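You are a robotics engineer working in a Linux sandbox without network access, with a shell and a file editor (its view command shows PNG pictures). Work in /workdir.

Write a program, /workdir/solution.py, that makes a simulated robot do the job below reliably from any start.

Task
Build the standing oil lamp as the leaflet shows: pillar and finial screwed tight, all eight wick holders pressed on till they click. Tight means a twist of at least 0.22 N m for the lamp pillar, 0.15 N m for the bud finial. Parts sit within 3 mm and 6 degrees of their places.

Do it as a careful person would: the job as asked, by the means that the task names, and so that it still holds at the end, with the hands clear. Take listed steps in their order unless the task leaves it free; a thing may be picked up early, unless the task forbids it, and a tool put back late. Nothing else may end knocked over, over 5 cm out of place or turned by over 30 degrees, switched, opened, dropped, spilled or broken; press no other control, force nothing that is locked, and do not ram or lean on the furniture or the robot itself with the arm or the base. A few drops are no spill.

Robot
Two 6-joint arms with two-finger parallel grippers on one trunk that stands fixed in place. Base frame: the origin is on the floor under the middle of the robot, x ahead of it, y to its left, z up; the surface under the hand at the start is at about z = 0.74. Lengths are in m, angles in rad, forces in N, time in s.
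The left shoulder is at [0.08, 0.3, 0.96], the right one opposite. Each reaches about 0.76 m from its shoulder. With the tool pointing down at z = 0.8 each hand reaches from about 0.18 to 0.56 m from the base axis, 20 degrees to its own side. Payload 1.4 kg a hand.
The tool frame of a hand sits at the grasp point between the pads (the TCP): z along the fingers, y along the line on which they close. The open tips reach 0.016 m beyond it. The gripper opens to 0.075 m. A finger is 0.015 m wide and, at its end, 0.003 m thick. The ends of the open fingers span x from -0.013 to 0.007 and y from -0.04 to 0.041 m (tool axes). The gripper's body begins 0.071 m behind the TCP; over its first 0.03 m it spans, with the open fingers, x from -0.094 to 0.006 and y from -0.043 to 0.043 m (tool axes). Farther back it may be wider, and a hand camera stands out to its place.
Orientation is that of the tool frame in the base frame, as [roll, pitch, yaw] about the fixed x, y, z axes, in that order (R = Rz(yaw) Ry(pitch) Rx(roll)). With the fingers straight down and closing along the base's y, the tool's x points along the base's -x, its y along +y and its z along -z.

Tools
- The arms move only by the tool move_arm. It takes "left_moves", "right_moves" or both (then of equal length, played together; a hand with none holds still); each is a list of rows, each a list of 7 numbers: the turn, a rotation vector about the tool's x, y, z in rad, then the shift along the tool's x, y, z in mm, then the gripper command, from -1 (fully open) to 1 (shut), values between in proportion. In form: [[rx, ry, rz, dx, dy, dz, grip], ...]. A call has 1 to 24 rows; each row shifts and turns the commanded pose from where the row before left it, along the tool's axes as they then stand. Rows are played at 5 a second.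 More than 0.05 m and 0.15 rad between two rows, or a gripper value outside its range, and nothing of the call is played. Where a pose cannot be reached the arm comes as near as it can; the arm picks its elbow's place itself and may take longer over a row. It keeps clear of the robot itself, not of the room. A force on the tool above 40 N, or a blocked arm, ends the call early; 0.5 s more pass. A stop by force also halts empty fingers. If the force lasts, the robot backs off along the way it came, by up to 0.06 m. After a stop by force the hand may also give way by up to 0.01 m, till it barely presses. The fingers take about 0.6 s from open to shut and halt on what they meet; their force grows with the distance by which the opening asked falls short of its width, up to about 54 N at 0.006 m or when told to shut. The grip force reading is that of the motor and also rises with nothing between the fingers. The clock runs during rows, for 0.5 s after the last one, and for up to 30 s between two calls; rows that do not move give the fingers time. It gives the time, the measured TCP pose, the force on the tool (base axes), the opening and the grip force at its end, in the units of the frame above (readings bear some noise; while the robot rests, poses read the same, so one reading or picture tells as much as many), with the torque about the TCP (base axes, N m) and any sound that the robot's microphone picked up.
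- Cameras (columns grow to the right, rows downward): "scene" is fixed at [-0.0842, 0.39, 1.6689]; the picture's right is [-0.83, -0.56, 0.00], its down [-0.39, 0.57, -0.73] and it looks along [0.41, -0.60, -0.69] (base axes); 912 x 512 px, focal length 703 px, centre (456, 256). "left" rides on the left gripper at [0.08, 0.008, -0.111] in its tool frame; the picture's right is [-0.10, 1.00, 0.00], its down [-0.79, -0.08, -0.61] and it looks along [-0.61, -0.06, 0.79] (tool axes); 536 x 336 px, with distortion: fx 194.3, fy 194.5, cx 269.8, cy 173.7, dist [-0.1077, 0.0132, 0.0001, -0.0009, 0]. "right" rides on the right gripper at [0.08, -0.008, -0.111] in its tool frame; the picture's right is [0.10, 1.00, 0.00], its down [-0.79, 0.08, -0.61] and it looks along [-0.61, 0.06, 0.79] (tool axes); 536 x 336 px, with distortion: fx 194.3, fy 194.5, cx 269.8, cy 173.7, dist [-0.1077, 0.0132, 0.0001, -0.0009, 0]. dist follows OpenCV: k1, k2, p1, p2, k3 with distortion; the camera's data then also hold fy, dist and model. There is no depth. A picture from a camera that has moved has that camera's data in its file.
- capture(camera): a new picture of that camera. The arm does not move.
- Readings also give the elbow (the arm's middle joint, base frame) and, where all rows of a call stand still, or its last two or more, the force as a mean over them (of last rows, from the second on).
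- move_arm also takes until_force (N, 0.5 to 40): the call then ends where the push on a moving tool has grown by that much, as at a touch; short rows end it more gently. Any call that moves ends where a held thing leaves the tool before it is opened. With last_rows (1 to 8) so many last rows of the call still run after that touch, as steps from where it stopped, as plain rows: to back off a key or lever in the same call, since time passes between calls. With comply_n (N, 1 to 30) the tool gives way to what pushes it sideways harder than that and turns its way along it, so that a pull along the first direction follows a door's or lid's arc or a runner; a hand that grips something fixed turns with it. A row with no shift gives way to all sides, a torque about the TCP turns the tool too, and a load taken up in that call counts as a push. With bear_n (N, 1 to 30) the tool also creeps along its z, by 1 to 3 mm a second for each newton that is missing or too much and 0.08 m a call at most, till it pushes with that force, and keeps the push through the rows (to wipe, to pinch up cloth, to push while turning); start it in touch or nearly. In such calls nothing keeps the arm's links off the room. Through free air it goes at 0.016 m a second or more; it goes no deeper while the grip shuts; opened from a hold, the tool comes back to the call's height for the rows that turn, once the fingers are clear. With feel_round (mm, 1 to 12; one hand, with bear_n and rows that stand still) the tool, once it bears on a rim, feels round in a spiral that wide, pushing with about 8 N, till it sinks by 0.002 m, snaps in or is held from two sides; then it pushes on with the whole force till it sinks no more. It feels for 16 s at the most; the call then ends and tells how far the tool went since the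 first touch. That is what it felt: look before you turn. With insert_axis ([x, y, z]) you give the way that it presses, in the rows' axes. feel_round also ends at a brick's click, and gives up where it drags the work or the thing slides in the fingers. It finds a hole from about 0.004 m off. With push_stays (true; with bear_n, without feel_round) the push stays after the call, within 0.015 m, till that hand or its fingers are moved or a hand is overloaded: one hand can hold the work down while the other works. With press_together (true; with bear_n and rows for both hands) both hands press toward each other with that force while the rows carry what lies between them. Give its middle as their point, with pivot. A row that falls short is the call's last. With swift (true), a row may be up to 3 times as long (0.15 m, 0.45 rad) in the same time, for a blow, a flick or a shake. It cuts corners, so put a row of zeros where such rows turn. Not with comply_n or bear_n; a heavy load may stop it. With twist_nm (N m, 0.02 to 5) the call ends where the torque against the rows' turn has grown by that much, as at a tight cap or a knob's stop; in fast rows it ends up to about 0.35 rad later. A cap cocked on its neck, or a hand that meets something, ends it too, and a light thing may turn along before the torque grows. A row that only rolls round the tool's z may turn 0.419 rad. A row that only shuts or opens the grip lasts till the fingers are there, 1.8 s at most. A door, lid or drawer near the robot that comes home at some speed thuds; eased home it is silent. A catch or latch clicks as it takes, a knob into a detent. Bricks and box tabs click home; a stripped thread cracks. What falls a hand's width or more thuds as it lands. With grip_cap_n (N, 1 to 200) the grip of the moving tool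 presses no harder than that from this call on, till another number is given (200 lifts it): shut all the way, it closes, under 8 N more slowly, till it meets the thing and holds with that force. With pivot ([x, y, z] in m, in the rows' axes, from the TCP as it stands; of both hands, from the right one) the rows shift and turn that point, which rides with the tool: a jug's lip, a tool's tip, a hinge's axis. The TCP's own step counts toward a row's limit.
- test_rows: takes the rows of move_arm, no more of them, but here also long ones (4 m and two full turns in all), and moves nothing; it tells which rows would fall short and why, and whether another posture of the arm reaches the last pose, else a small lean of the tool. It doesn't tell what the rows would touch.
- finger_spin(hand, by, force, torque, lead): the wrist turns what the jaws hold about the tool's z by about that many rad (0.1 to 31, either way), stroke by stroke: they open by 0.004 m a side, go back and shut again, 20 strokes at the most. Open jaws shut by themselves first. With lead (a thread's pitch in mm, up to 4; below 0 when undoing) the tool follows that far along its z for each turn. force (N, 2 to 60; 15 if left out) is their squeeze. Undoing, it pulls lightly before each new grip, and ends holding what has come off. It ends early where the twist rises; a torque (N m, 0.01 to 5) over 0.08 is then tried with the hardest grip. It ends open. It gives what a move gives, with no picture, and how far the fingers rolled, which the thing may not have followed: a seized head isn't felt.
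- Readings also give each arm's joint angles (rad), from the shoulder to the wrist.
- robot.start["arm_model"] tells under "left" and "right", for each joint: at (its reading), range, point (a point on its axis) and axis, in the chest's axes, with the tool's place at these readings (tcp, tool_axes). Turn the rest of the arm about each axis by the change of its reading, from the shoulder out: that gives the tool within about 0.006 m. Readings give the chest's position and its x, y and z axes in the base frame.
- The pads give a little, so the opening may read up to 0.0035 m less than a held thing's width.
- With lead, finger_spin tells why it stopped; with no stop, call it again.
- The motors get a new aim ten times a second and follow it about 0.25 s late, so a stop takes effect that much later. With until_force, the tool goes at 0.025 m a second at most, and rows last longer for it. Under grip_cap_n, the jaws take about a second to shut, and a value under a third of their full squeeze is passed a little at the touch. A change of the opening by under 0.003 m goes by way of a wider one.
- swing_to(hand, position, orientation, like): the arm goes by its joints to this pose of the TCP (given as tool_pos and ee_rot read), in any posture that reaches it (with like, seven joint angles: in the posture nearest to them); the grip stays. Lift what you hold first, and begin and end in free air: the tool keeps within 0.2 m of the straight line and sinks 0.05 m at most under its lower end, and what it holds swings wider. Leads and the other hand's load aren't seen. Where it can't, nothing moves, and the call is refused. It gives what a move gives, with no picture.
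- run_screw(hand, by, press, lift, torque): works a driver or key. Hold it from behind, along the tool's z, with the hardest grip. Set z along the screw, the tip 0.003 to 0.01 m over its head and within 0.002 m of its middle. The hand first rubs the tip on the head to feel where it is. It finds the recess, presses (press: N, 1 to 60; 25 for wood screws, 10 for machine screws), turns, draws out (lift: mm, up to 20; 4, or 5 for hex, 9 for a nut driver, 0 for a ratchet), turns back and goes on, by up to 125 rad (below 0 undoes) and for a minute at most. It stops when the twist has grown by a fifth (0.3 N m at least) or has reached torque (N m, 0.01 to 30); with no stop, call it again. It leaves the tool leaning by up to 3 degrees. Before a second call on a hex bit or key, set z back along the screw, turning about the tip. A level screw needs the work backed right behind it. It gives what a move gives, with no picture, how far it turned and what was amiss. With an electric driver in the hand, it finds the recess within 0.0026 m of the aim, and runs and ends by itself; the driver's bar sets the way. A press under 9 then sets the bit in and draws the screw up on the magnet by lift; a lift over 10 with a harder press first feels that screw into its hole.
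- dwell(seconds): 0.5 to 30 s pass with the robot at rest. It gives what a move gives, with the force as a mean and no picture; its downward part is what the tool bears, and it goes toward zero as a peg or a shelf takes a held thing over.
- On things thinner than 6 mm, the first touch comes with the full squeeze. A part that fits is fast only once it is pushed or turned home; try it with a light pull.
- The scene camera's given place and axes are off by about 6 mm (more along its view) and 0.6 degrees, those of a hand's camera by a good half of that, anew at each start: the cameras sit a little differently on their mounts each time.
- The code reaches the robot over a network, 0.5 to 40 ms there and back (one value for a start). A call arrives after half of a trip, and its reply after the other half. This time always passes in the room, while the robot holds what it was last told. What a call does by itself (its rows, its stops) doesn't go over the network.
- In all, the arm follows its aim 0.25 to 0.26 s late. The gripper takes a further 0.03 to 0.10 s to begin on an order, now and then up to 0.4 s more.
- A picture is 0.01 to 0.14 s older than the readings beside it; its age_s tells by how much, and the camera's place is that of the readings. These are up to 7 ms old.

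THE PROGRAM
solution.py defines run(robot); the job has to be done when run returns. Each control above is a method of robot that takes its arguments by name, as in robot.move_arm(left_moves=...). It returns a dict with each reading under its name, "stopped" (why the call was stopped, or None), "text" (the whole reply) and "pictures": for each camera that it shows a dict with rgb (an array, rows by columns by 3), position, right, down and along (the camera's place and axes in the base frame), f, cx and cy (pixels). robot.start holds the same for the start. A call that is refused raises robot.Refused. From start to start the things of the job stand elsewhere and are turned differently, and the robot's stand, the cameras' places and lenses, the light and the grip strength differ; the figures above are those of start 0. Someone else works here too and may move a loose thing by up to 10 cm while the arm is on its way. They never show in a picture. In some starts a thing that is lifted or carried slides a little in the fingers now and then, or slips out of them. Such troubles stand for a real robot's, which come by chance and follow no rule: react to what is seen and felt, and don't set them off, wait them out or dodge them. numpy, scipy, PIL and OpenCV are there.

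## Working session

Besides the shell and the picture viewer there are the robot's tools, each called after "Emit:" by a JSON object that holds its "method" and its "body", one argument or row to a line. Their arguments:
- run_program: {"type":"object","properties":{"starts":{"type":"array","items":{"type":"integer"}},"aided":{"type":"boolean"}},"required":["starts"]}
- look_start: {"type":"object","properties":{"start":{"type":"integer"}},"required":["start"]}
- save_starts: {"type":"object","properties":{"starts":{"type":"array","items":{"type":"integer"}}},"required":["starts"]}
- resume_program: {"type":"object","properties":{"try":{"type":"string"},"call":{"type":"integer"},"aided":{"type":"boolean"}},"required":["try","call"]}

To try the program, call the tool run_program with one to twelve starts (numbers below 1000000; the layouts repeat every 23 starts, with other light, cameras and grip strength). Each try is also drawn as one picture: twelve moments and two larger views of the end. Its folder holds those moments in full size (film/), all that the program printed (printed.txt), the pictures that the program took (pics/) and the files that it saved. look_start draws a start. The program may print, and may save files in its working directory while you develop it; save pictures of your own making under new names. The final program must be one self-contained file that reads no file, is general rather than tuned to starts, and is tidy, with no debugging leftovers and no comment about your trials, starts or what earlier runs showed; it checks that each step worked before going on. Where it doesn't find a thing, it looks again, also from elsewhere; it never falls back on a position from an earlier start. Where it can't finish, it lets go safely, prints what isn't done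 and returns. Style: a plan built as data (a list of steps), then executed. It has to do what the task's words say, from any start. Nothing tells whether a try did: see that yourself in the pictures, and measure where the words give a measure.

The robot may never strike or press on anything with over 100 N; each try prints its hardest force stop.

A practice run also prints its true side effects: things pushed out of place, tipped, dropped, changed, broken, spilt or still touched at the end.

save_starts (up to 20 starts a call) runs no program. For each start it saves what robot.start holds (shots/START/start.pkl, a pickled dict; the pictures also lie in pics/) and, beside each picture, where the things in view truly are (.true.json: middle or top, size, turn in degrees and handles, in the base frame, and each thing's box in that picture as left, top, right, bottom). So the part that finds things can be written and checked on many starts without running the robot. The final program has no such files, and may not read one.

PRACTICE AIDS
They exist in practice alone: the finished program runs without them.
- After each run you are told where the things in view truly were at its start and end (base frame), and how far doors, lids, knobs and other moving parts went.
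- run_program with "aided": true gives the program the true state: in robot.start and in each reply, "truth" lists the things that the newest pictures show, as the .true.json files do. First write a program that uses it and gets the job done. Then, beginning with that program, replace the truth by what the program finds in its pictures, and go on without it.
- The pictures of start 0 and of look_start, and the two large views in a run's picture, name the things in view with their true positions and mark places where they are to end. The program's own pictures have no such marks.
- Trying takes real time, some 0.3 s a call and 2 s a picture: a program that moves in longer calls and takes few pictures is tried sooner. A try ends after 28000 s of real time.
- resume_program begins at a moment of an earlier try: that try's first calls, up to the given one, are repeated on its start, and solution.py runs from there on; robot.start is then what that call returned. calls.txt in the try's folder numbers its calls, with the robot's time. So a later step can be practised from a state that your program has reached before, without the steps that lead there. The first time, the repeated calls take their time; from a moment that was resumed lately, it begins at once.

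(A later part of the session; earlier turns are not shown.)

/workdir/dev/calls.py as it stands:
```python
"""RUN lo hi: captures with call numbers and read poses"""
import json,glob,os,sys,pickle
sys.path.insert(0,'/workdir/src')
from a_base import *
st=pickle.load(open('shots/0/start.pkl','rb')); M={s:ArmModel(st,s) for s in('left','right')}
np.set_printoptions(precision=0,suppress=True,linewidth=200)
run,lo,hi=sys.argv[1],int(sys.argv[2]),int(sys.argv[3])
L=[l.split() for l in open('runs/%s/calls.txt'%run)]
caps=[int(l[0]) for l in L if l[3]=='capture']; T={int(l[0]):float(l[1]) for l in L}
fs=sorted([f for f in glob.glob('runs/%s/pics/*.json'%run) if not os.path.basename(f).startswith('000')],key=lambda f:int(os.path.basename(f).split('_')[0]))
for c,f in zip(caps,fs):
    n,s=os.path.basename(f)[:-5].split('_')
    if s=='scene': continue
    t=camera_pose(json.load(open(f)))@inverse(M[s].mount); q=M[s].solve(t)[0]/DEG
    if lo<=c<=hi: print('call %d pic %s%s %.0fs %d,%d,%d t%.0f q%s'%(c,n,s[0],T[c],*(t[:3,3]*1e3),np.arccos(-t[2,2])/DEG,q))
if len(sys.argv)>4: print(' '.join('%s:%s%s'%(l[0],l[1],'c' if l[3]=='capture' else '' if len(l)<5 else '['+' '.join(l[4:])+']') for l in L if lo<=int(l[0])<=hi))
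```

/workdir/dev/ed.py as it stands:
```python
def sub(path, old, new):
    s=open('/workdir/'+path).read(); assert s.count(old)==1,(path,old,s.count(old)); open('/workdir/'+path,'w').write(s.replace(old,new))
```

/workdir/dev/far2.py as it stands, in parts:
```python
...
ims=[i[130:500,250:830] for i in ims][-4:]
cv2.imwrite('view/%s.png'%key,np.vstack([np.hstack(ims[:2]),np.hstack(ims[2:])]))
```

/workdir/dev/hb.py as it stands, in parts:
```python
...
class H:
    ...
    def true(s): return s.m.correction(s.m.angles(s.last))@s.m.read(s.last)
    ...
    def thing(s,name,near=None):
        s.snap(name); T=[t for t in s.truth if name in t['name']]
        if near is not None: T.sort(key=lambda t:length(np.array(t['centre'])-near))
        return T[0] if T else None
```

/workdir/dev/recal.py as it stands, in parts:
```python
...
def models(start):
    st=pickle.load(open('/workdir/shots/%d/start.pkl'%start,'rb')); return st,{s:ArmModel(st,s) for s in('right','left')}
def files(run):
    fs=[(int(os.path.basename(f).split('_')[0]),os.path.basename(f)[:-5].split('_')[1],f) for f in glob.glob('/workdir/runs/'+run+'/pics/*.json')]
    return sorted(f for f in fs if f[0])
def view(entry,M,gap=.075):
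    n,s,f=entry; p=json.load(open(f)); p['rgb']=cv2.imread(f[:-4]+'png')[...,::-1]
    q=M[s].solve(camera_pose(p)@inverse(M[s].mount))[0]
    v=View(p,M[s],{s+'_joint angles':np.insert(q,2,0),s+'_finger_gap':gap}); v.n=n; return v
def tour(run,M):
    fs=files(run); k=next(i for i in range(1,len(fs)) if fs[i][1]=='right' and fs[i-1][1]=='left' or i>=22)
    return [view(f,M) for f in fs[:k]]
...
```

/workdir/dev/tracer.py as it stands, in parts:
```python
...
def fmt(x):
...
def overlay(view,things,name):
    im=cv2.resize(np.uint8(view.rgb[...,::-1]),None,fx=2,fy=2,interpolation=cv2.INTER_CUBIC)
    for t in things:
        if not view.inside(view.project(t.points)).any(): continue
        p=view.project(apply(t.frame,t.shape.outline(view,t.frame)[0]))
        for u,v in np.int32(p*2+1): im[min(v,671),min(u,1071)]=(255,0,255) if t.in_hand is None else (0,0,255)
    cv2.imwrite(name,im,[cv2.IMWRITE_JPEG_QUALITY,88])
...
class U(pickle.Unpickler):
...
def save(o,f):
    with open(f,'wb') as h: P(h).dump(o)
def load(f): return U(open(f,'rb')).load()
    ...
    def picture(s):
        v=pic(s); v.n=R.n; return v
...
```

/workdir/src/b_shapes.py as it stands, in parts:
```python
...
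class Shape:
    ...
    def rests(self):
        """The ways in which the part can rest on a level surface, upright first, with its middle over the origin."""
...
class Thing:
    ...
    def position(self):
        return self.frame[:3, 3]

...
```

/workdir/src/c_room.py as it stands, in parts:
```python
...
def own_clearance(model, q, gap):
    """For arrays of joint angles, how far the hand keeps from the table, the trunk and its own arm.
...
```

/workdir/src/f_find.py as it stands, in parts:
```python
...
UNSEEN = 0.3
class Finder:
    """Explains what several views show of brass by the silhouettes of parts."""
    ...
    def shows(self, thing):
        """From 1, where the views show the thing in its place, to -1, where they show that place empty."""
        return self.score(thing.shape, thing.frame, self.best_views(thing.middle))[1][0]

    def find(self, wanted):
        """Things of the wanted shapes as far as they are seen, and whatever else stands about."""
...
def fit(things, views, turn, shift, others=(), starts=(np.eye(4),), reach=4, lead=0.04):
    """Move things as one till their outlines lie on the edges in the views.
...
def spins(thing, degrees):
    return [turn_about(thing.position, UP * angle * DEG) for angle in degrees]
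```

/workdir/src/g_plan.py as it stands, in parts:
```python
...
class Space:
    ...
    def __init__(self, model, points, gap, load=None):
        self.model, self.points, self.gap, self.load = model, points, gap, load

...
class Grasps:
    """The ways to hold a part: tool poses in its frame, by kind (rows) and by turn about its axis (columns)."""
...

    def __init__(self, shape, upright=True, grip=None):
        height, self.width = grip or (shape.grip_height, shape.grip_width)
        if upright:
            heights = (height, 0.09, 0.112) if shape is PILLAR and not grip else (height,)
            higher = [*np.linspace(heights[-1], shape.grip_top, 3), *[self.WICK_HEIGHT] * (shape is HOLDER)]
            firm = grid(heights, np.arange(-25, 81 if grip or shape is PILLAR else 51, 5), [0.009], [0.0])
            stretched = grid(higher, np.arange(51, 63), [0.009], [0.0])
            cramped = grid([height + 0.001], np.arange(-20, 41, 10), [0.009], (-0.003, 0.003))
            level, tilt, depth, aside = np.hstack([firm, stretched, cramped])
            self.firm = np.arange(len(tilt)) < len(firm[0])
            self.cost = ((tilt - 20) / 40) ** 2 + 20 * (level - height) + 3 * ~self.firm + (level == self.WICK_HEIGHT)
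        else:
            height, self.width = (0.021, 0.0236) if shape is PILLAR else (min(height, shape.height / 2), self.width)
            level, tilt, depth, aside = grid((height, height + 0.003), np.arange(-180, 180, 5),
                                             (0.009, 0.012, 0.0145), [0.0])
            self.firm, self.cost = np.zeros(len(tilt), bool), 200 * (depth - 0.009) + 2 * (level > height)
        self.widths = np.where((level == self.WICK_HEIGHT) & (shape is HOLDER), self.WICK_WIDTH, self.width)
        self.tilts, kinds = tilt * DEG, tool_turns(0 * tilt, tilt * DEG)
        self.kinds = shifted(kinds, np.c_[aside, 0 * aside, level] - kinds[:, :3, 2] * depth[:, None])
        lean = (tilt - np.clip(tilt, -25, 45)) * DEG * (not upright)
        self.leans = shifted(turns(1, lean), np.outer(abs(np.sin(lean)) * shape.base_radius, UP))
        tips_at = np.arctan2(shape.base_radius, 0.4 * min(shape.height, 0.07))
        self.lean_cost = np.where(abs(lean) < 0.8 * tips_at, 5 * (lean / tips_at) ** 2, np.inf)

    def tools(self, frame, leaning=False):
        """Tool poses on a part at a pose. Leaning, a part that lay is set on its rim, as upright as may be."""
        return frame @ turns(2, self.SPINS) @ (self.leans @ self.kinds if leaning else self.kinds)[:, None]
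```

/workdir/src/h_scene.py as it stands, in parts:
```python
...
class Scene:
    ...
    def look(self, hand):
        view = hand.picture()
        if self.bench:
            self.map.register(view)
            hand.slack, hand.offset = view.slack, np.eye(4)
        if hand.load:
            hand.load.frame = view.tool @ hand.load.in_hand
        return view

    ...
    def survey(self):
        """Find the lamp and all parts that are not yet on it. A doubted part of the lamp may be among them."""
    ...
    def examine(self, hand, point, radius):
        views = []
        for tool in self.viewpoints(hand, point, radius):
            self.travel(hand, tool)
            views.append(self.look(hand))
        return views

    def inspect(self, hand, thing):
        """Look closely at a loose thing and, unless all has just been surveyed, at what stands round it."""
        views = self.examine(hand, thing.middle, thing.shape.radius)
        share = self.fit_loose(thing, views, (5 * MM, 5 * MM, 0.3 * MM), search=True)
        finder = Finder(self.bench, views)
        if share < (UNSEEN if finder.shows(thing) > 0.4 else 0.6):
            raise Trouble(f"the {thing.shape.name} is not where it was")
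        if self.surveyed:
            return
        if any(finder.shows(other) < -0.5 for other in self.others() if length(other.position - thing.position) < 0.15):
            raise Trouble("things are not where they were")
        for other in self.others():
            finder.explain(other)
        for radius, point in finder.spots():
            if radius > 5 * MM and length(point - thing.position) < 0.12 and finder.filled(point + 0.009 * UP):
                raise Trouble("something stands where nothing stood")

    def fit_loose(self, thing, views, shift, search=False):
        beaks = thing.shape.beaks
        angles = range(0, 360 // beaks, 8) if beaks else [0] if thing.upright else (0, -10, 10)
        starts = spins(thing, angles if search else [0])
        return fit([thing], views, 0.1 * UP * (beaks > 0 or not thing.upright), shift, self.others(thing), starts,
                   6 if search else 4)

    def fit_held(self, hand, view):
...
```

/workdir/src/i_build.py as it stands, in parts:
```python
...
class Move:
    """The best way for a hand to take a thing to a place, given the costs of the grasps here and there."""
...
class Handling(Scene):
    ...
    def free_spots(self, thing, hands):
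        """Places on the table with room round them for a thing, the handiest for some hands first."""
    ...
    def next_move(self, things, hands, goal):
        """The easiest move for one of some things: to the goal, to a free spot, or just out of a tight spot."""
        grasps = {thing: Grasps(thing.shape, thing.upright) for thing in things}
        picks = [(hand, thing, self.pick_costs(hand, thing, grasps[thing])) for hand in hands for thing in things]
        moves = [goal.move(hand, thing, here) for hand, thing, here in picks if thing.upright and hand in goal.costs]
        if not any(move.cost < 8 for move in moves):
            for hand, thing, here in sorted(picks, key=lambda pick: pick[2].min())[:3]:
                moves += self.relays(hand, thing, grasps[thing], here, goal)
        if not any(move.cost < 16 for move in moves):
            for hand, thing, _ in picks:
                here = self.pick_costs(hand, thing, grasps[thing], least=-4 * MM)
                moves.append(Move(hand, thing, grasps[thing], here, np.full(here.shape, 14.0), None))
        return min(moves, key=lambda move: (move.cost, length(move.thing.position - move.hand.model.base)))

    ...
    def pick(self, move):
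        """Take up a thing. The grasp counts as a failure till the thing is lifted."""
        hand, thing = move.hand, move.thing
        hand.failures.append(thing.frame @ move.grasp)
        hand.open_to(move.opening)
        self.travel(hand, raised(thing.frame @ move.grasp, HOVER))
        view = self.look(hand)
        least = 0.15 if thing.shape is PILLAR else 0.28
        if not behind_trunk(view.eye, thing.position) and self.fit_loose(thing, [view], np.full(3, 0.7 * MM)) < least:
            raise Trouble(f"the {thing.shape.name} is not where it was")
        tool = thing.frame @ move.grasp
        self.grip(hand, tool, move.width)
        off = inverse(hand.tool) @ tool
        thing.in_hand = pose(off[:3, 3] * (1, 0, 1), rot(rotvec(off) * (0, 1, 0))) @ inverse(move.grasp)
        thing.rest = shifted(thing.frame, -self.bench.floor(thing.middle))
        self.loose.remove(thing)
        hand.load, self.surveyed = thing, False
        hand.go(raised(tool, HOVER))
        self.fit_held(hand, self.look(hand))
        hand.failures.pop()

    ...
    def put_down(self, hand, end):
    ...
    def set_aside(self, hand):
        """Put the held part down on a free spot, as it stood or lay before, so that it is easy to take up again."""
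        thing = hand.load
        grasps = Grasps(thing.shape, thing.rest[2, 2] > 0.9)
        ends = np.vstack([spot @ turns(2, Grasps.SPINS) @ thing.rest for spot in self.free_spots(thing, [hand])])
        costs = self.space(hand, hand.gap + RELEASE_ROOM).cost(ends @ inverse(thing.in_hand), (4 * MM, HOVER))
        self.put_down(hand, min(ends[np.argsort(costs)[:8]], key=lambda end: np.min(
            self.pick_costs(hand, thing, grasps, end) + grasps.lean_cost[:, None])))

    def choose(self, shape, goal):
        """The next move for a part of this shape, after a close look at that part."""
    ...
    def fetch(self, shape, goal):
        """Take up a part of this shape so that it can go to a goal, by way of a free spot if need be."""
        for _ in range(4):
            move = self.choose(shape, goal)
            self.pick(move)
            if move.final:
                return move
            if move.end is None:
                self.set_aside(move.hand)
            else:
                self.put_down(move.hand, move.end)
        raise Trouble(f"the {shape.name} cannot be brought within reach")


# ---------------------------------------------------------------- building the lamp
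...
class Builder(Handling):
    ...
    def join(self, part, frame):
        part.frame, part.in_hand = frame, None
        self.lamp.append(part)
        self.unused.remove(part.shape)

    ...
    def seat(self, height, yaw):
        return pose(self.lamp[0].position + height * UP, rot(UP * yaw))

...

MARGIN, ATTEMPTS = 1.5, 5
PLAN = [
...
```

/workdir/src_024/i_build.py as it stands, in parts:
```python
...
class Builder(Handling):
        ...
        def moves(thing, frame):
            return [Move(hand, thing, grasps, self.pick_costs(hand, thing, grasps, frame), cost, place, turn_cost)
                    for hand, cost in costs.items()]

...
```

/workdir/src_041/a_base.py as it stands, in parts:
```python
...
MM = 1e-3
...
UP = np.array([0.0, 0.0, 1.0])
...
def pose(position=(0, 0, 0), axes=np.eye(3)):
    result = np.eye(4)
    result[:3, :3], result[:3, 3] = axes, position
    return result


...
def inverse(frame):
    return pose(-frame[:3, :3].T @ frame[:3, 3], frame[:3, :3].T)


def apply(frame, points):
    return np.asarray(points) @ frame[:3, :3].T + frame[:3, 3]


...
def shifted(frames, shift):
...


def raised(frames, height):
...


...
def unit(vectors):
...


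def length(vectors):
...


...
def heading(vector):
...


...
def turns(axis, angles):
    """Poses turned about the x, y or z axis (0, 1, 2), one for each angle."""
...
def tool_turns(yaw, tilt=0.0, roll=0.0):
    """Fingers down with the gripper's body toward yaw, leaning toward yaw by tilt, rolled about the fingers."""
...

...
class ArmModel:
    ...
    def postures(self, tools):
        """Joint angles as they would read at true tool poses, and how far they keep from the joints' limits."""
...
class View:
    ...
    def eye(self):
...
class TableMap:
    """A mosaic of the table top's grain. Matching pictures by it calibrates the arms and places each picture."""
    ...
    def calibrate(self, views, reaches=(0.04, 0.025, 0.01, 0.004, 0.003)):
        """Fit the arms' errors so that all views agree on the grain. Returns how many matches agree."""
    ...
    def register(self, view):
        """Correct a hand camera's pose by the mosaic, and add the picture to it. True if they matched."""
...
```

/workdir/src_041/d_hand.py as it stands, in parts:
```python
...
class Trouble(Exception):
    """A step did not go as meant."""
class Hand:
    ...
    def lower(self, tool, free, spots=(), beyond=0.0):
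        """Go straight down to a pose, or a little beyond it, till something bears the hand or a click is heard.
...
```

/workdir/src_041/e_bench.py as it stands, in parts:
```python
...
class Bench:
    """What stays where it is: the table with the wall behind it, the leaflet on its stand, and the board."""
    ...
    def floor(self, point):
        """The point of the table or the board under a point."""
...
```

```bash
cd /workdir; export OMP_NUM_THREADS=1; sed -n 100,195p src/f_find.py; cat > /tmp/r.py <<'E'
import sys; sys.path.insert(0,'/workdir/dev')
import tracer; from tracer import *
for run,pos in (('043_start243',(754,-141.4)),('043_start239',(757,-245.4))):
    k,n,b=load('runs/%s/ck1.pkl'%run); m=b.hands[0].model; print(run,m.errors[:6]/DEG,m.errors[18:20]/DEG,m.errors[20:]*1e3)
    p=np.array([*pos,740])*MM; yaw=heading(p-m.base)
    for level in (13,16,19,22,29):
        out=[]
        for t in range(50,63):
            T=tool_turns(yaw,t*DEG); T=shifted(T,p+UP*level*MM-T[:3,2]*.009)
            q,mg=m.postures(T[None]); out.append('%d:e%.0f/c%.0f'%(t,q[0,2]/DEG,own_clearance(m,q,.03)[0]*1e3))
        print(level,' '.join(out))
E
python3 /tmp/r.py; python3 - <<'E'
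import json,numpy as np
for s in range(23):
    d=json.load(open('/workdir/shots/%d/pics/000_scene.true.json'%s)); d=d if isinstance(d,list) else d['things']
    o=[]
    for t in d:
        c=t.get('centre') or t.get('middle')
        if c and not any(k in t['name'] for k in('leaflet','board','table')):
            r=min(np.hypot(c[0]-.08,c[1]-y) for y in(-.3,.3))
            if r>.63: o.append((t['name'],round(r*1e3),c[2]))
    if o: print(s,o)
E
```

```text
        """Things of the wanted shapes as far as they are seen, and whatever else stands about."""
        lumps = []
        for _ in range(2):
            for radius, point in self.spots():
                guesses = self.guesses(radius, point)
                if guesses and guesses[0][1] > 0.4:
                    lumps.append(guesses)
                    self.explain(Thing(guesses[0][3], guesses[0][2]))
        choice = [[next((guess for guess in lump if guess[3] is shape), None) for shape in wanted] for lump in lumps]
        worth = np.array([[guess[0] / lump[0][0] * lump[0][1] if guess else 0 for guess in row]
                          for lump, row in zip(lumps, choice)]).reshape(len(lumps), len(wanted))
        taken = {i: choice[i][j] for i, j in zip(*linear_sum_assignment(-worth)) if worth[i, j] > 0.25}
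        return ([Thing(guess[3], guess[2]) for guess in taken.values()],
                [Thing(lump[0][3], lump[0][2]) for i, lump in enumerate(lumps) if i not in taken])


def grid_of(reach, step):
    """Level shifts in a square."""
    steps = np.arange(-reach, reach + step / 2, step)
    return np.column_stack(grid(steps, steps, [0.0]))


def hand_pixels(view):
    """Where the hand shows in its own camera's picture."""
    if not hasattr(view, "hand"):
        fingers = [(block + (0, view.gap / 2, 0)) * (1, side, 1) for block in FINGER.blocks for side in (1, -1)]
        region = np.zeros(view.table.shape, np.uint8)
        for block in fingers + PALM.blocks[:1]:
            cv2.fillConvexPoly(region, cv2.convexHull(np.int32(view.project(apply(view.tool, block)))), 1)
        view.hand = np.float32(grown(region, 4) & ~view.table & ~view.warm & ~view.pale)
    return view.hand


def depth_image(view, things):
    """How far off the nearest of some things is at each pixel."""
    points = np.vstack([thing.points for thing in things] + [np.zeros((0, 3))])
    pixels, depth = view.project(points), np.full(view.table.shape, 9, np.float32)
    seen = view.inside(pixels, 0)
    np.minimum.at(depth, tuple(np.int32(pixels[seen] + 0.5).T[::-1]), length(points[seen] - view.eye))
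    return cv2.erode(depth, np.ones((7, 7)))


def fit(things, views, turn, shift, others=(), starts=(np.eye(4),), reach=4, lead=0.04):
    """Move things as one till their outlines lie on the edges in the views.

    Returns the share of the outline that was found; it tends to UNSEEN where little of the things is in sight.
    turn and shift tell how far off they may be: for the base's axes, or as a matrix with a column for each way.
    The search begins from each of the motions in starts; the first has a lead. Other things may hide the things.
    A bright or dark background makes outlines seem a little narrower or wider; that is fitted as well.
    """
    doubt = block_diag(*(np.diag(ways) if np.ndim(ways) == 1 else ways for ways in (turn, shift)), 0.5)
    prior, pivot = np.linalg.inv(doubt @ doubt.T + 1e-12 * np.eye(7)), things[0].middle
    depths = [[depth_image(view, [other for other in (*things, *others) if other is not thing]) for thing in things]
              for view in views]

    def outlines(view, hiding, motion):
        """Points of the things as they stand now that will lie on the outline after a motion."""
        found = []
        for thing, depth in zip(things, hiding):
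            local, normals, spans = thing.shape.outline(view, motion @ thing.frame)
            points = apply(motion @ thing.frame, local)
            pixels = view.project(points)
            seen = (sample(hand_pixels(view), pixels - 2 * normals) < 0.5) & ~behind_trunk(view.eye, points) & (
                sample(depth, pixels) > length(points - view.eye) - 0.007)
            found.append((apply(thing.frame, local[seen]), normals[seen], spans[seen]))
        return view, *map(np.concatenate, zip(*found))

    def settle(motion, total, reaches):
        sights = [outlines(view, hiding, motion) for view, hiding in zip(views, depths)]
        for reach in reaches:
            normal, pull, hits, count = prior.copy(), -prior @ total, 20 * UNSEEN, 20.0
            for view, points, normals, spans in sights:
                points = apply(motion, points)
                pixels = view.project(points)
                offset, clear = find_edges(view, pixels + total[6] * normals, normals, reach)
                gain = np.sum((view.project(points + 1e-4 * np.eye(3)[:, None]) - pixels) * normals, 2).T / 1e-4
                rows = np.c_[np.cross(points - apply(motion, pivot), gain), gain, np.ones(len(gain))]
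                weight = spans * clear / (1 + (offset / (0.35 * reach)) ** 2) ** 2
                normal += (rows.T * weight) @ rows
                pull += (rows.T * weight) @ offset
                hits, count = hits + np.sum(spans * clear / (1 + offset ** 4)), count + spans.sum()
            change = np.linalg.solve(normal, pull)
            motion, total = shifted(turn_about(apply(motion, pivot), change[:3]) @ motion, change[3:6]), total + change
            total[6] = np.clip(total[6], -0.7, 0.7)
        return motion, total, hits / count

    tries = [settle(start, np.zeros(7), (reach, reach, 3, 3, 2, 2)) for start in starts]
    best = np.argmax([state[2] + lead * (state is tries[0]) for state in tries])
    motion, _, share = settle(*tries[best][:2], (2, 2, 2))
    for thing in things:
        thing.frame = motion @ thing.frame
    return share


def spins(thing, degrees):
    return [turn_about(thing.position, UP * angle * DEG) for angle in degrees]
043_start243 [ 0.4 -0.4  0.9  0.3  0.2 -2.3] [ 0.1 -0.6] [-0.2  1.6 -1.6]
13 50:e16/c5 51:e16/c5 52:e16/c5 53:e16/c5 54:e16/c5 55:e24/c5 56:e30/c2 57:e33/c-1 58:e37/c-4 59:e39/c-7 60:e42/c-10 61:e44/c-13 62:e46/c-16
16 50:e16/c8 51:e16/c8 52:e16/c8 53:e16/c8 54:e16/c8 55:e25/c8 56:e30/c5 57:e34/c2 58:e37/c-1 59:e40/c-4 60:e42/c-7 61:e44/c-10 62:e46/c-13
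19 50:e16/c11 51:e16/c11 52:e16/c11 53:e16/c11 54:e16/c11 55:e25/c11 56:e30/c8 57:e34/c5 58:e37/c2 59:e40/c-1 60:e42/c-4 61:e44/c-7 62:e46/c-10
22 50:e16/c14 51:e16/c14 52:e16/c14 53:e16/c14 54:e16/c14 55:e25/c14 56:e30/c11 57:e34/c8 58:e37/c5 59:e40/c2 60:e42/c-1 61:e45/c-4 62:e47/c-7
29 50:e16/c21 51:e16/c21 52:e16/c21 53:e16/c21 54:e16/c21 55:e25/c21 56:e31/c18 57:e34/c15 58:e38/c12 59:e40/c9 60:e43/c6 61:e45/c3 62:e47/c-0
043_start239 [-0.5  0.6  0.1  0.6  0.5 -0.9] [-0.1 -1. ] [ 0.9  1.1 -2. ]
13 50:e18/c5 51:e27/c5 52:e33/c5 53:e36/c5 54:e40/c5 55:e42/c5 56:e45/c2 57:e47/c-1 58:e49/c-4 59:e51/c-7 60:e53/c-10 61:e55/c-13 62:e56/c-16
16 50:e19/c8 51:e28/c8 52:e33/c8 53:e37/c8 54:e40/c8 55:e43/c8 56:e45/c5 57:e47/c2 58:e49/c-1 59:e51/c-4 60:e53/c-7 61:e55/c-10 62:e56/c-13
19 50:e19/c11 51:e28/c11 52:e33/c11 53:e37/c11 54:e40/c11 55:e43/c11 56:e45/c8 57:e47/c5 58:e50/c2 59:e51/c-1 60:e53/c-4 61:e55/c-7 62:e56/c-10
22 50:e19/c14 51:e28/c14 52:e33/c14 53:e37/c14 54:e40/c14 55:e43/c14 56:e45/c11 57:e48/c8 58:e50/c5 59:e52/c2 60:e53/c-1 61:e55/c-4 62:e57/c-7
29 50:e19/c21 51:e28/c21 52:e33/c21 53:e37/c21 54:e40/c21 55:e43/c21 56:e46/c18 57:e48/c15 58:e50/c12 59:e52/c9 60:e54/c6 61:e55/c3 62:e57/c-0
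1 [('drip plate', 654, 0.752), ('three-beaked oil dish', 693, 0.751)]
6 [('lamp pillar', 661, 0.804)]
7 [('three-beaked oil dish', 631, 0.751), ('lamp pillar', 749, 0.804)]
9 [('drip plate', 650, 0.752), ('three-beaked oil dish', 683, 0.751), ('wick holder', 702, 0.755)]
13 [('three-beaked oil dish', 634, 0.751), ('wick holder', 697, 0.755)]
18 [('lamp pillar', 712, 0.804)]
19 [('three-beaked oil dish', 665, 0.751)]
20 [('bud finial', 690, 0.764)]
```

```bash
cd /workdir; export OMP_NUM_THREADS=1; cat > dev/far3.py <<'E'
import sys; sys.path.insert(0,'/workdir/dev')
from recal import *
import tracer
run,shape,nums,key=sys.argv[1],eval(sys.argv[2]),eval(sys.argv[3]),sys.argv[4]
start=int(run.split('start')[1]); st,M=models(start if os.path.exists('shots/%d'%start) else start%23)
cache='/tmp/far_%s.pkl'%run
if os.path.exists(cache): E,loose=tracer.load(cache); [setattr(M[s],'errors',E[s]) for s in M]
else:
    V=tour(run,M); T=TableMap(); T.calibrate(V); bench=Bench(V); loose,_=Finder(bench,V).find([*SHAPES,*[HOLDER]*7]); tracer.save(({s:M[s].errors for s in M},loose),cache)
F={f[0]:f for f in files(run)}
W=[view(F[n],M,shape.grip_width+.01) for n in nums]
t=max((t for t in loose if t.shape is shape),key=lambda t:t.position[0]); print(run,'survey',t.position*1e3)
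others=[x for x in loose if x is not t and length(x.position-t.position)<.2]
angles=range(0,120,8) if shape.beaks else [0]
print(fit([t],W[:2],0.1*UP*(shape.beaks>0),(5*MM,5*MM,3*MM),others,spins(t,angles),6),'inspect',t.position*1e3)
print(fit([t],W[:2],0.1*UP*(shape.beaks>0),(5*MM,5*MM,3*MM),others,[pose(UP*z*MM) for z in (0,-3,3)],4),'again',t.position*1e3)
for w in W[:2]: tracer.overlay(w,[t],'view/%s%d.jpg'%(key,w.n))
for w in W[2:]:
    ray=unit(t.middle-w.eye); D=3*MM*np.eye(3)-2*MM*np.outer(ray,ray)
    print(w.n,fit([t],[w],0.1*UP*(shape.beaks>0),D,others,[pose(UP*z*MM) for z in (0,-3,3)]),'near',t.position*1e3,'middle in tool',apply(inverse(w.tool),t.middle)*1e3)
    tracer.overlay(w,[t],'view/%s%d.jpg'%(key,w.n))
ims=[cv2.imread('view/%s%s.jpg'%(key,w.n))[90:440,340:740] for w in W]
ims+=[0*ims[0]]*(4-len(ims))
cv2.imwrite('view/%s.png'%key,np.hstack(ims))
E
python3 dev/calls.py 043_start239 78 130; python3 dev/calls.py 043_start243 80 130
```

```text
call 84 pic 100r 148s 718,-231,830 t55 q[  9.  63.  58.   5. 105.  12.]
call 88 pic 104r 152s 725,-262,832 t56 q[ -3.  70.  42.  18.  60. -23.]
call 95 pic 112r 162s 753,-239,806 t53 q[ 4. 81. 25. 21. 85. -2.]
call 114 pic 134r 192s 750,-240,768 t52 q[ 4. 84. 28. 17. 85. -2.]
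call 118 pic 138r 194s 749,-240,766 t51 q[ 4. 84. 28. 17. 85. -2.]
call 122 pic 142r 197s 742,-240,788 t49 q[ 4. 81. 27. 22. 85. -2.]
call 84 pic 101r 146s 714,-167,795 t55 q[ 8. 69. 54.  4. 75. -9.]
call 88 pic 105r 151s 662,-116,868 t45 q[ 22.  66.  36.  40. 116.  32.]
call 96 pic 115r 165s 756,-144,817 t61 q[13. 77. 37.  6. 91.  3.]
call 113 pic 134r 192s 752,-143,779 t60 q[13. 81. 37.  2. 91.  3.]
call 117 pic 138r 194s 752,-144,780 t59 q[13. 81. 37.  3. 91.  3.]
call 121 pic 142r 197s 752,-144,807 t59 q[13. 78. 37.  6. 91.  3.]
```

```bash
cd /workdir; export OMP_NUM_THREADS=1; (python3 dev/far3.py 041_start239 THREE_DISH "[1294,1297,1301]" a > /tmp/a.txt 2>&1;  python3 dev/far3.py 043_start239 THREE_DISH "[100,104,112,134]" c > /tmp/c.txt 2>&1) & (python3 dev/far3.py 041_start243 HOLDER "[1647,1651,1655]" b > /tmp/b.txt 2>&1; python3 dev/far3.py 043_start243 HOLDER "[101,105,115,134]" d > /tmp/d.txt 2>&1); wait; cat /tmp/[acbd].txt; python3 -c "
import cv2,numpy as np
cv2.imwrite('view/t.png',np.vstack([cv2.imread('view/%s.png'%k) for k in 'acbd']))"
```

```text
041_start239 survey [ 758.2 -247.2  740. ]
0.659507737521933 inspect [ 760.1 -247.   736.4]
0.74076792009775 again [ 763.  -245.5  733.5]
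1301 0.6043501291670559 near [ 763.3 -245.8  734.1] middle in tool [19.8  4.8 43.5]
041_start243 survey [ 748. -144.  740.]
0.8663404053377957 inspect [ 753.4 -141.5  738.6]
0.8639619077431501 again [ 753.5 -141.5  738.6]
1655 0.79829918132174 near [ 753.2 -140.5  738. ] middle in tool [23.9  2.9 37. ]
043_start239 survey [ 757.8 -245.2  740. ]
0.6316293398501862 inspect [ 758.1 -245.3  737.9]
0.7165708094191873 again [ 761.3 -245.8  735. ]
112 0.760577050368653 near [ 762.  -244.3  737.1] middle in tool [30.6  0.7 40. ]
134 0.5826046644451217 near [ 761.8 -245.2  735.7] middle in tool [ 0.1 -0.2 19.8]
043_start243 survey [ 749.5 -144.5  740. ]
0.8337255456096226 inspect [ 754.4 -141.3  738.3]
0.8375215089523179 again [ 754.5 -141.3  738.2]
115 0.8263954527731336 near [ 753.7 -139.   737.3] middle in tool [47.9  2.9 34.5]
134 0.7428071278353475 near [ 754.1 -140.1  738.7] middle in tool [11.5 -0.3 17.5]
```

View /workdir/view/t.png

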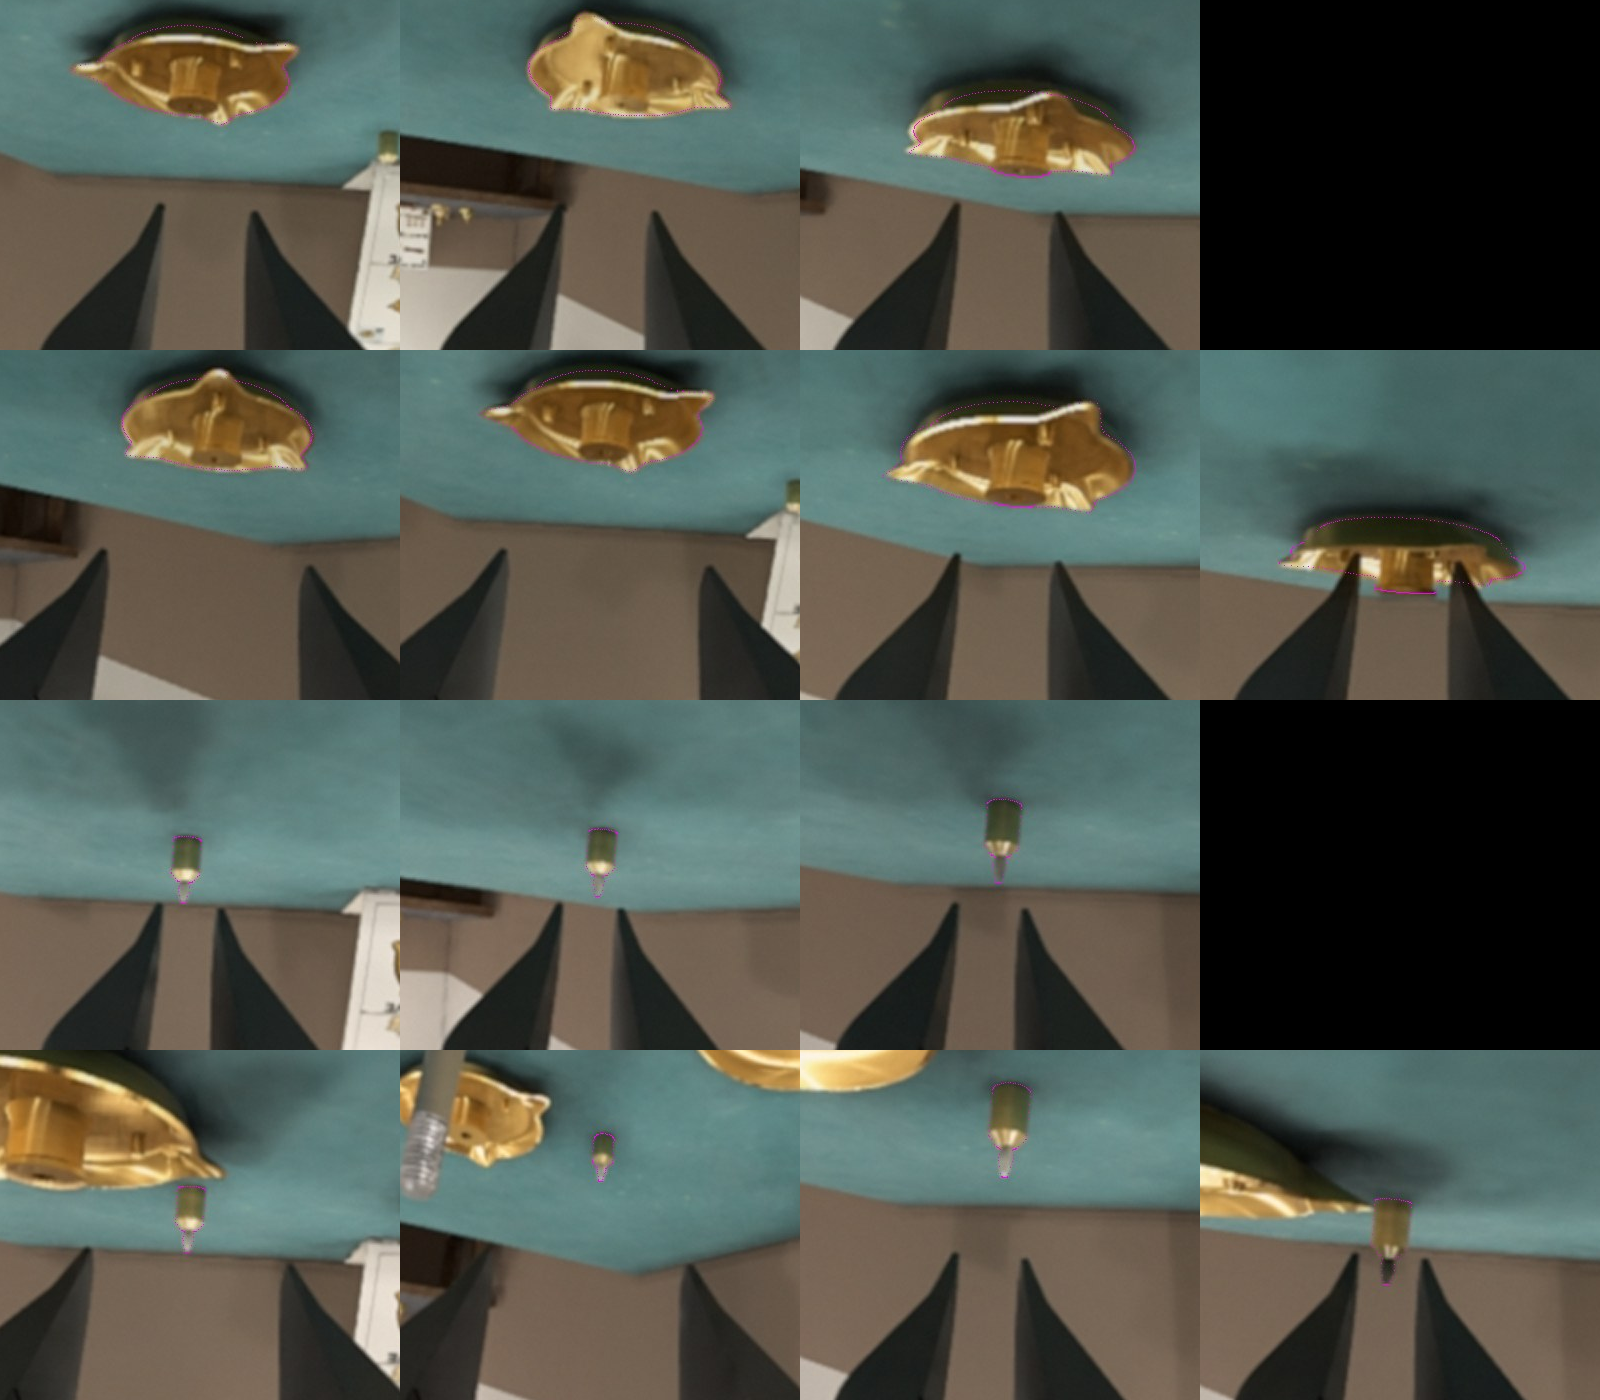

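```bash
cd /workdir; cat > /tmp/e.py <<'E'
import sys; sys.path.insert(0,'/workdir/dev')
from ed import sub
sub('h_scene.py','''        view = hand.picture()
        if self.bench:
            self.map.register(view)
''','''        view = hand.picture()
        if self.bench:
            view.placed = self.map.register(view)
''')
sub('h_scene.py','''        views = self.examine(hand, thing.middle, thing.shape.radius)
        share = self.fit_loose(thing, views, (5 * MM, 5 * MM, 0.3 * MM), search=True)
        finder = Finder(self.bench, views)
        if share < (UNSEEN if finder.shows(thing) > 0.4 else 0.6):
            raise Trouble(f"the {thing.shape.name} is not where it was")
''','''        views, height = self.examine(hand, thing.middle, thing.shape.radius), thing.position[2]
        share = self.fit_loose(thing, views, 5 * MM, 0.3 * MM, search=True)
        finder = Finder(self.bench, views)
        if share < (UNSEEN if finder.shows(thing) > 0.4 else 0.6):
            raise Trouble(f"the {thing.shape.name} is not where it was")
        thing.frame = raised(thing.frame, height - thing.position[2])
''')
sub('h_scene.py','''    def fit_loose(self, thing, views, shift, search=False):
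        beaks = thing.shape.beaks
        angles = range(0, 360 // beaks, 8) if beaks else [0] if thing.upright else (0, -10, 10)
        starts = spins(thing, angles if search else [0])
        return fit([thing], views, 0.1 * UP * (beaks > 0 or not thing.upright), shift, self.others(thing), starts,
                   6 if search else 4)
''','''    def fit_loose(self, thing, views, aside, up, search=False):
        """Refit a loose thing. In views that the table's grain has not placed, it may seem higher or lower."""
        beaks, others, placed = thing.shape.beaks, self.others(thing), all(view.placed for view in views)
        turn, shift = 0.1 * UP * (beaks > 0 or not thing.upright), (aside, aside, up if placed else 3 * MM)
        if search:
            angles = range(0, 360 // beaks, 8) if beaks else [0] if thing.upright else (0, -10, 10)
            share = fit([thing], views, turn, shift, others, spins(thing, angles), 6)
            if placed:
                return share
        rises = [0] if placed else (0, -3, 3, -6, 6)
        return fit([thing], views, turn, shift, others, [pose(UP * rise * MM) for rise in rises])
''')
sub('i_build.py','''        hand.failures.append(thing.frame @ move.grasp)
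''','''        hand.failures.append(thing.frame @ move.grasp)
        thing.rest = shifted(thing.frame, -self.bench.floor(thing.middle))
''')
sub('i_build.py','''        thing.rest = shifted(thing.frame, -self.bench.floor(thing.middle))
        self.loose.remove(thing)
''','''        self.loose.remove(thing)
''')
sub('i_build.py','self.fit_loose(thing, [view], np.full(3, 0.7 * MM)) < least','self.fit_loose(thing, [view], 0.7 * MM, 0.7 * MM) < least')
sub('g_plan.py','''    def __init__(self, shape, upright=True, grip=None):
        height, self.width = grip or (shape.grip_height, shape.grip_width)
''','''    def __init__(self, shape, rest=np.eye(4), grip=None):
        height, self.width = grip or (shape.grip_height, shape.grip_width)
        upright, lying = rest[2, 2] > 0.9, np.arccos(np.clip(rest[2, 2], -1, 1))
''')
sub('g_plan.py','''            self.cost = ((tilt - 20) / 40) ** 2 + 20 * (level - height) + 3 * ~self.firm + (level == self.WICK_HEIGHT)
''','''            self.cost = ((tilt - 20) / 40) ** 2 + 20 * (level - height) + 3 * ~self.firm
            self.cost += 180 * np.maximum(level - heights[-1], 0)
''')
sub('g_plan.py','''        self.leans = shifted(turns(1, lean), np.outer(abs(np.sin(lean)) * shape.base_radius, UP))
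        tips_at = np.arctan2(shape.base_radius, 0.4 * min(shape.height, 0.07))
        self.lean_cost = np.where(abs(lean) < 0.8 * tips_at, 5 * (lean / tips_at) ** 2, np.inf)
''','''        lowest = (np.c_[abs(np.sin(lean)), -np.cos(lean)] @ shape.profile.T).max(1) * (not upright)
        self.leans = shifted(turns(1, lean), np.outer(lowest, UP))
        tips_at, gained = np.arctan2(shape.base_radius, 0.4 * min(shape.height, 0.07)), (lying - abs(lean)) / DEG
        in_stages = np.where((lying > 100 * DEG) & (gained > 54), 3.2 + np.maximum(80 - gained, 0) / 15, np.inf)
        self.lean_cost = np.where(abs(lean) < 0.8 * tips_at, 5 * (lean / tips_at) ** 2, in_stages)
''')
sub('g_plan.py','''        """Tool poses on a part at a pose. Leaning, a part that lay is set on its rim, as upright as may be."""''','''        """Tool poses on a part at a pose. Leaning, a part that lay is set down as upright as one move gets it."""''')
sub('i_build.py','Grasps(thing.shape, thing.upright) for','Grasps(thing.shape, thing.frame) for')
sub('i_build.py','Grasps(thing.shape, thing.rest[2, 2] > 0.9)','Grasps(thing.shape, thing.rest)')
sub('i_build.py','''                moves.append(Move(hand, thing, grasps[thing], here, np.full(here.shape, 14.0), None))''','''                there = np.full(here.shape, 14.0 if thing.rest is None else 24.0)
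                moves.append(Move(hand, thing, grasps[thing], here, there, None))''')
sub('i_build.py','''        for _ in range(4):
            move = self.choose(shape, goal)''','''        for _ in range(6):
            move = self.choose(shape, goal)''')
sub('i_build.py','''                self.put_down(move.hand, move.end)
''','''                self.put_down(move.hand, move.end)
                if not move.thing.upright:
                    self.survey()
''')
sub('i_build.py','MARGIN, ATTEMPTS = 1.5, 5','MARGIN, ATTEMPTS = 1.5, 7')
E
python3 /tmp/e.py; export OMP_NUM_THREADS=1; cat > /tmp/r.py <<'E'
import sys; sys.path.insert(0,'/workdir/dev')
import tracer; from tracer import *
def show(m): print('  ',fmt(m),'grasp',m.grasp[:3,3]*1e3,'q',m.hand.model.postures(m.thing.frame@m.grasp)[0]/DEG,'world tilt %.0f'%(np.arccos(-(m.thing.frame@m.grasp)[2,2])/DEG),'end lean',None if m.end is None else np.arccos(m.end[2,2])/DEG)
for run,shape,poss in (('043_start243',HOLDER,[(754,-141.4),(759,-141),(764,-141)]),('043_start239',THREE_DISH,[(757,-245.4),(763,-245.5),(773,-245)])):
    k,n,b=load('runs/%s/ck1.pkl'%run)
    t=max((t for t in b.loose if t.shape is shape),key=lambda t:t.position[0])
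    b.loose=[x for x in b.loose if x is t or (x.shape is HOLDER and x.position[0]<.7)]
    goal=b.goal(shape,b.seat(.1,0),.03)
    for p in poss:
        t.frame[:2,3]=np.array(p)*MM; print(p); show(b.next_move([t],b.hands,goal))
k,n,b=load('runs/043_start241/ck1.pkl')
for shape in (KNOP,BALUSTER,RING):
    t=next(t for t in b.loose if t.shape is shape); goal=b.goal(shape,b.seat(.06,0),.07)
    spot=b.free_spots(t,[b.hands[0]])[1]
    for rest in shape.rests()[1:]:
        for yaw in (0,1.5,3):
            t.frame=spot@turns(2,yaw)@rest; print(shape.name,'%.0f'%(np.arccos(rest[2,2])/DEG),yaw,end=''); show(b.next_move([t],b.hands,goal))
    t.frame=spot; b.loose.remove(t)
E
time python3 /tmp/r.py
```

```text
(754, -141.4)
   Move(relay R wick h@[ 754.  -141.4  740. ]/0 c10.5 tilt58) grasp [-7.5 -1.6 33.8] q [12.5 81.2 37.6  3.  90.5  2.8] world tilt 58 end lean 0.0
(759, -141)
   Move(relay R wick h@[ 759. -141.  740.]/0 c11.1 tilt59) grasp [-7.5 -1.6 33.6] q [12.4 82.8 35.2  2.9 90.5  2.8] world tilt 59 end lean 0.0
(764, -141)
   Move(relay R wick h@[ 764. -141.  740.]/0 c12.6 tilt59) grasp [-7.5 -1.6 33.6] q [12.3 85.9 28.7  6.2 90.4  2.7] world tilt 59 end lean 0.0
(757, -245.4)
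   Move(relay R three-@[ 757.  -245.4  740. ]/60 c9.2 tilt55) grasp [-3.7  6.4 27.2] q [ 5.8 78.3 42.4  4.1 93.7  4.1] world tilt 55 end lean 0.0
(763, -245.5)
   Move(relay R three-@[ 763.  -245.5  740. ]/60 c9.6 tilt56) grasp [-3.7  6.5 27. ] q [ 5.7 80.  39.5  4.2 93.7  4. ] world tilt 56 end lean 0.0
(773, -245)
   Move(relay R three-@[ 773. -245.  740.]/60 c11.3 tilt57) grasp [-3.8  6.5 26.9] q [ 5.7 84.4 31.1  7.2 93.8  3.9] world tilt 57 end lean 0.0
knop 59 0   Move(relay R knop@[ 347. -600.  751.]/0 c3.5 tilt55) grasp [-7.4  0.  19.2] q [-38.8  56.5  70.7  51.2  92.2 -37.2] world tilt 4 end lean 10.000000000000012
knop 59 1.5   Move(relay R knop@[ 359.1 -613.   751. ]/86 c3.8 tilt10) grasp [-1.6  0.  22.9] q [-31.4  36.3 119.8 -10.4 131.   52.8] world tilt 49 end lean 0.0
knop 59 3   Move(relay R knop@[ 372.9 -601.8  751. ]/172 c3.3 tilt5) grasp [-0.8  0.  23. ] q [-55.7  35.2 130.3 -32.9  51.4 -30.7] world tilt 54 end lean 0.0
knop 90 0   Move(relay R knop@[ 344.9 -600.   761.5]/0 c4.8 tilt65) grasp [-8.   1.7 17.8] q [-32.   72.2  47.4  71.  112.3 -24.6] world tilt 28 end lean 19.999999999999993
knop 90 1.5   Move(relay R knop@[ 358.9 -615.1  761.5]/86 c4.2 tilt40) grasp [-5.8  0.  20.9] q [-31.2  35.8 120.1 -10.6 131.6  52.7] world tilt 50 end lean 14.999999999999995
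knop 90 3   Move(relay R knop@[ 375.  -602.1  761.5]/172 c3.7 tilt35) grasp [-5.2  0.  21.4] q [-55.9  34.7 130.7 -33.3  50.9 -30.4] world tilt 55 end lean 10.000000000000012
knop 129 0   Move(brush R knop@[ 348.2 -600.   768.7]/180 c14.3 tilt140) grasp [-5.8  0.   7.1] q [-42.9  45.   90.   32.2  81.6 -40.8] world tilt 11 end lean None
knop 129 1.5   Move(brush R knop@[ 359.2 -611.7  768.7]/-94 c14.3 tilt130) grasp [-6.9  0.   8.2] q [-48.3  53.3  75.6  46.9  88.6  47.3] world tilt 1 end lean None
knop 129 3   Move(brush R knop@[ 371.6 -601.7  768.7]/-8 c14.3 tilt115) grasp [-8.2  0.  10.2] q [-43.7  43.3  93.3  27.3  80.9 -33.1] world tilt 14 end lean None
knop 180 0   Move(brush R knop@[ 360. -600.  770.]/180 c14.3 tilt180) grasp [-0.  0.  5.] q [-49.6  47.7  87.2  40.2  89.3  83.9] world tilt 0 end lean None
knop 180 1.5   Move(brush R knop@[ 360. -600.  770.]/-94 c14.3 tilt180) grasp [-0. -0.  5.] q [-49.6  47.9  86.7  40.4  89.3  82. ] world tilt 0 end lean None
knop 180 3   Move(brush R knop@[ 360. -600.  770.]/-8 c14.3 tilt180) grasp [-0.  0.  5.] q [-37.9  47.8  86.8  40.4  89.3 -76.2] world tilt 0 end lean None
baluster 78 0   Move(relay R balust@[ 324.  -580.   752.1]/0 c4.1 tilt60) grasp [-7.8  0.  18.5] q [-35.5  63.   63.7  63.  100.3 -32.5] world tilt 18 end lean 14.999999999999995
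baluster 78 1.5   Move(relay R balust@[ 338.9 -596.   752.1]/86 c7.2 tilt35) grasp [-8.1 -1.7 25.9] q [-30.1  36.6 114.    7.8 131.1  52.1] world tilt 44 end lean 10.000000000000012
baluster 78 3   Move(relay R balust@[ 355.8 -582.3  752.1]/172 c4.0 tilt30) grasp [-4.5  0.  21.8] q [-54.5  31.1 133.2 -26.2  55.6 -33.2] world tilt 48 end lean 4.999999999999992
baluster 90 0   Move(relay R balust@[ 323.7 -580.   755.4]/0 c5.1 tilt65) grasp [-8.2  0.  17.8] q [-34.3  70.7  51.8  73.3 103.7 -30.1] world tilt 25 end lean 19.999999999999993
baluster 90 1.5   Move(relay R balust@[ 338.8 -596.3  755.4]/86 c6.0 tilt40) grasp [-9.1 -1.9 25.1] q [-27.5  37.5 116.4   3.2 138.   54.4] world tilt 51 end lean 14.999999999999995
baluster 90 3   Move(relay R balust@[ 356.2 -582.3  755.4]/172 c4.0 tilt35) grasp [-5.2  0.  21.4] q [-56.8  33.1 137.3 -37.8  50.3 -31.3] world tilt 55 end lean 10.000000000000012
baluster 102 0   Move(relay R balust@[ 324.  -580.   758.7]/180 c6.6 tilt70) grasp [-13.3   2.8  19. ] q [-29.9  72.   52.3  73.2 115.4 -22.2] world tilt 34 end lean 25.000000000000004
baluster 102 1.5   Move(relay R balust@[ 338.9 -596.   758.7]/-94 c6.9 tilt50) grasp [-9.  -1.9 21.7] q [-27.   38.8 115.5   4.2 140.4  57.4] world tilt 53 end lean 25.000000000000004
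baluster 102 3   Move(relay R balust@[ 355.8 -582.3  758.7]/-8 c5.1 tilt50) grasp [-6.9  0.  19.8] q [-55.7  31.8 135.4 -31.9  52.9 -32.3] world tilt 52 end lean 25.000000000000004
baluster 180 0   Move(brush R balust@[ 340. -580.  772.]/180 c14.3 tilt180) grasp [-0.  0.  5.] q [-49.7  43.8  93.9  37.4  89.3  71.8] world tilt 0 end lean None
baluster 180 1.5   Move(brush R balust@[ 340. -580.  772.]/-94 c14.3 tilt180) grasp [0. 0. 5.] q [-37.6  42.6  96.   36.4  89.3 -73.9] world tilt 0 end lean None
baluster 180 3   Move(brush R balust@[ 340. -580.  772.]/-8 c14.3 tilt180) grasp [ 0. -0.  5.] q [-50.   42.7  95.9  36.4  89.3  79.7] world tilt 0 end lean None
ribbed ring 90 0   Move(relay R ribbed@[ 331.2 -580.   757.3]/0 c4.9 tilt75) grasp [-8.7  0.  11.1] q [-36.   59.9  67.9  59.2  98.4 -33.5] world tilt 15 end lean 29.99999999999999
ribbed ring 90 1.5   Move(relay R ribbed@[ 339.4 -588.8  757.3]/86 c5.7 tilt45) grasp [-10.   -2.1  19.1] q [-29.   37.1 113.2   9.8 133.7  55.6] world tilt 46 end lean 19.999999999999993
ribbed ring 90 3   Move(relay R ribbed@[ 348.7 -581.2  757.3]/172 c4.7 tilt40) grasp [-7.7  0.  18. ] q [-55.7  30.1 134.9 -28.   53.9 -33.4] world tilt 50 end lean 14.999999999999995
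ribbed ring 180 0   Move(brush R ribbed@[ 340.  -580.   757.6]/180 c15.3 tilt180) grasp [ 0.  -0.  -3.2] q [-37.6  43.7  95.8  35.6  89.3 -72.1] world tilt 0 end lean None
ribbed ring 180 1.5   Move(brush R ribbed@[ 340.  -580.   757.6]/-94 c15.3 tilt180) grasp [ 0.   0.  -3.2] q [-37.6  43.4  96.3  35.3  89.3 -73.9] world tilt 0 end lean None
ribbed ring 180 3   Move(brush R ribbed@[ 340.  -580.   757.6]/-8 c15.3 tilt180) grasp [ 0.  -0.  -3.2] q [-50.   43.5  96.2  35.4  89.3  79.7] world tilt 0 end lean NoneTraceback (most recent call last):
  File "/tmp/e.py", line 3, in <module>
    sub('h_scene.py','''        view = hand.picture()
    ~~~^^^^^^^^^^^^^^^^^^^^^^^^^^^^^^^^^^^^^^^^^^^^^^
            if self.bench:
            ^^^^^^^^^^^^^^
    ...<3 lines>...
                view.placed = self.map.register(view)
                ^^^^^^^^^^^^^^^^^^^^^^^^^^^^^^^^^^^^^
    ''')
    ^^^^
  File "/workdir/dev/ed.py", line 2, in sub
    s=open('/workdir/'+path).read(); assert s.count(old)==1,(path,old,s.count(old)); open('/workdir/'+path,'w').write(s.replace(old,new))
      ~~~~^^^^^^^^^^^^^^^^^^
FileNotFoundError: [Errno 2] No such file or directory: '/workdir/h_scene.py'

real	6m5.900s
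user	6m3.659s
sys	0m1.852s
```

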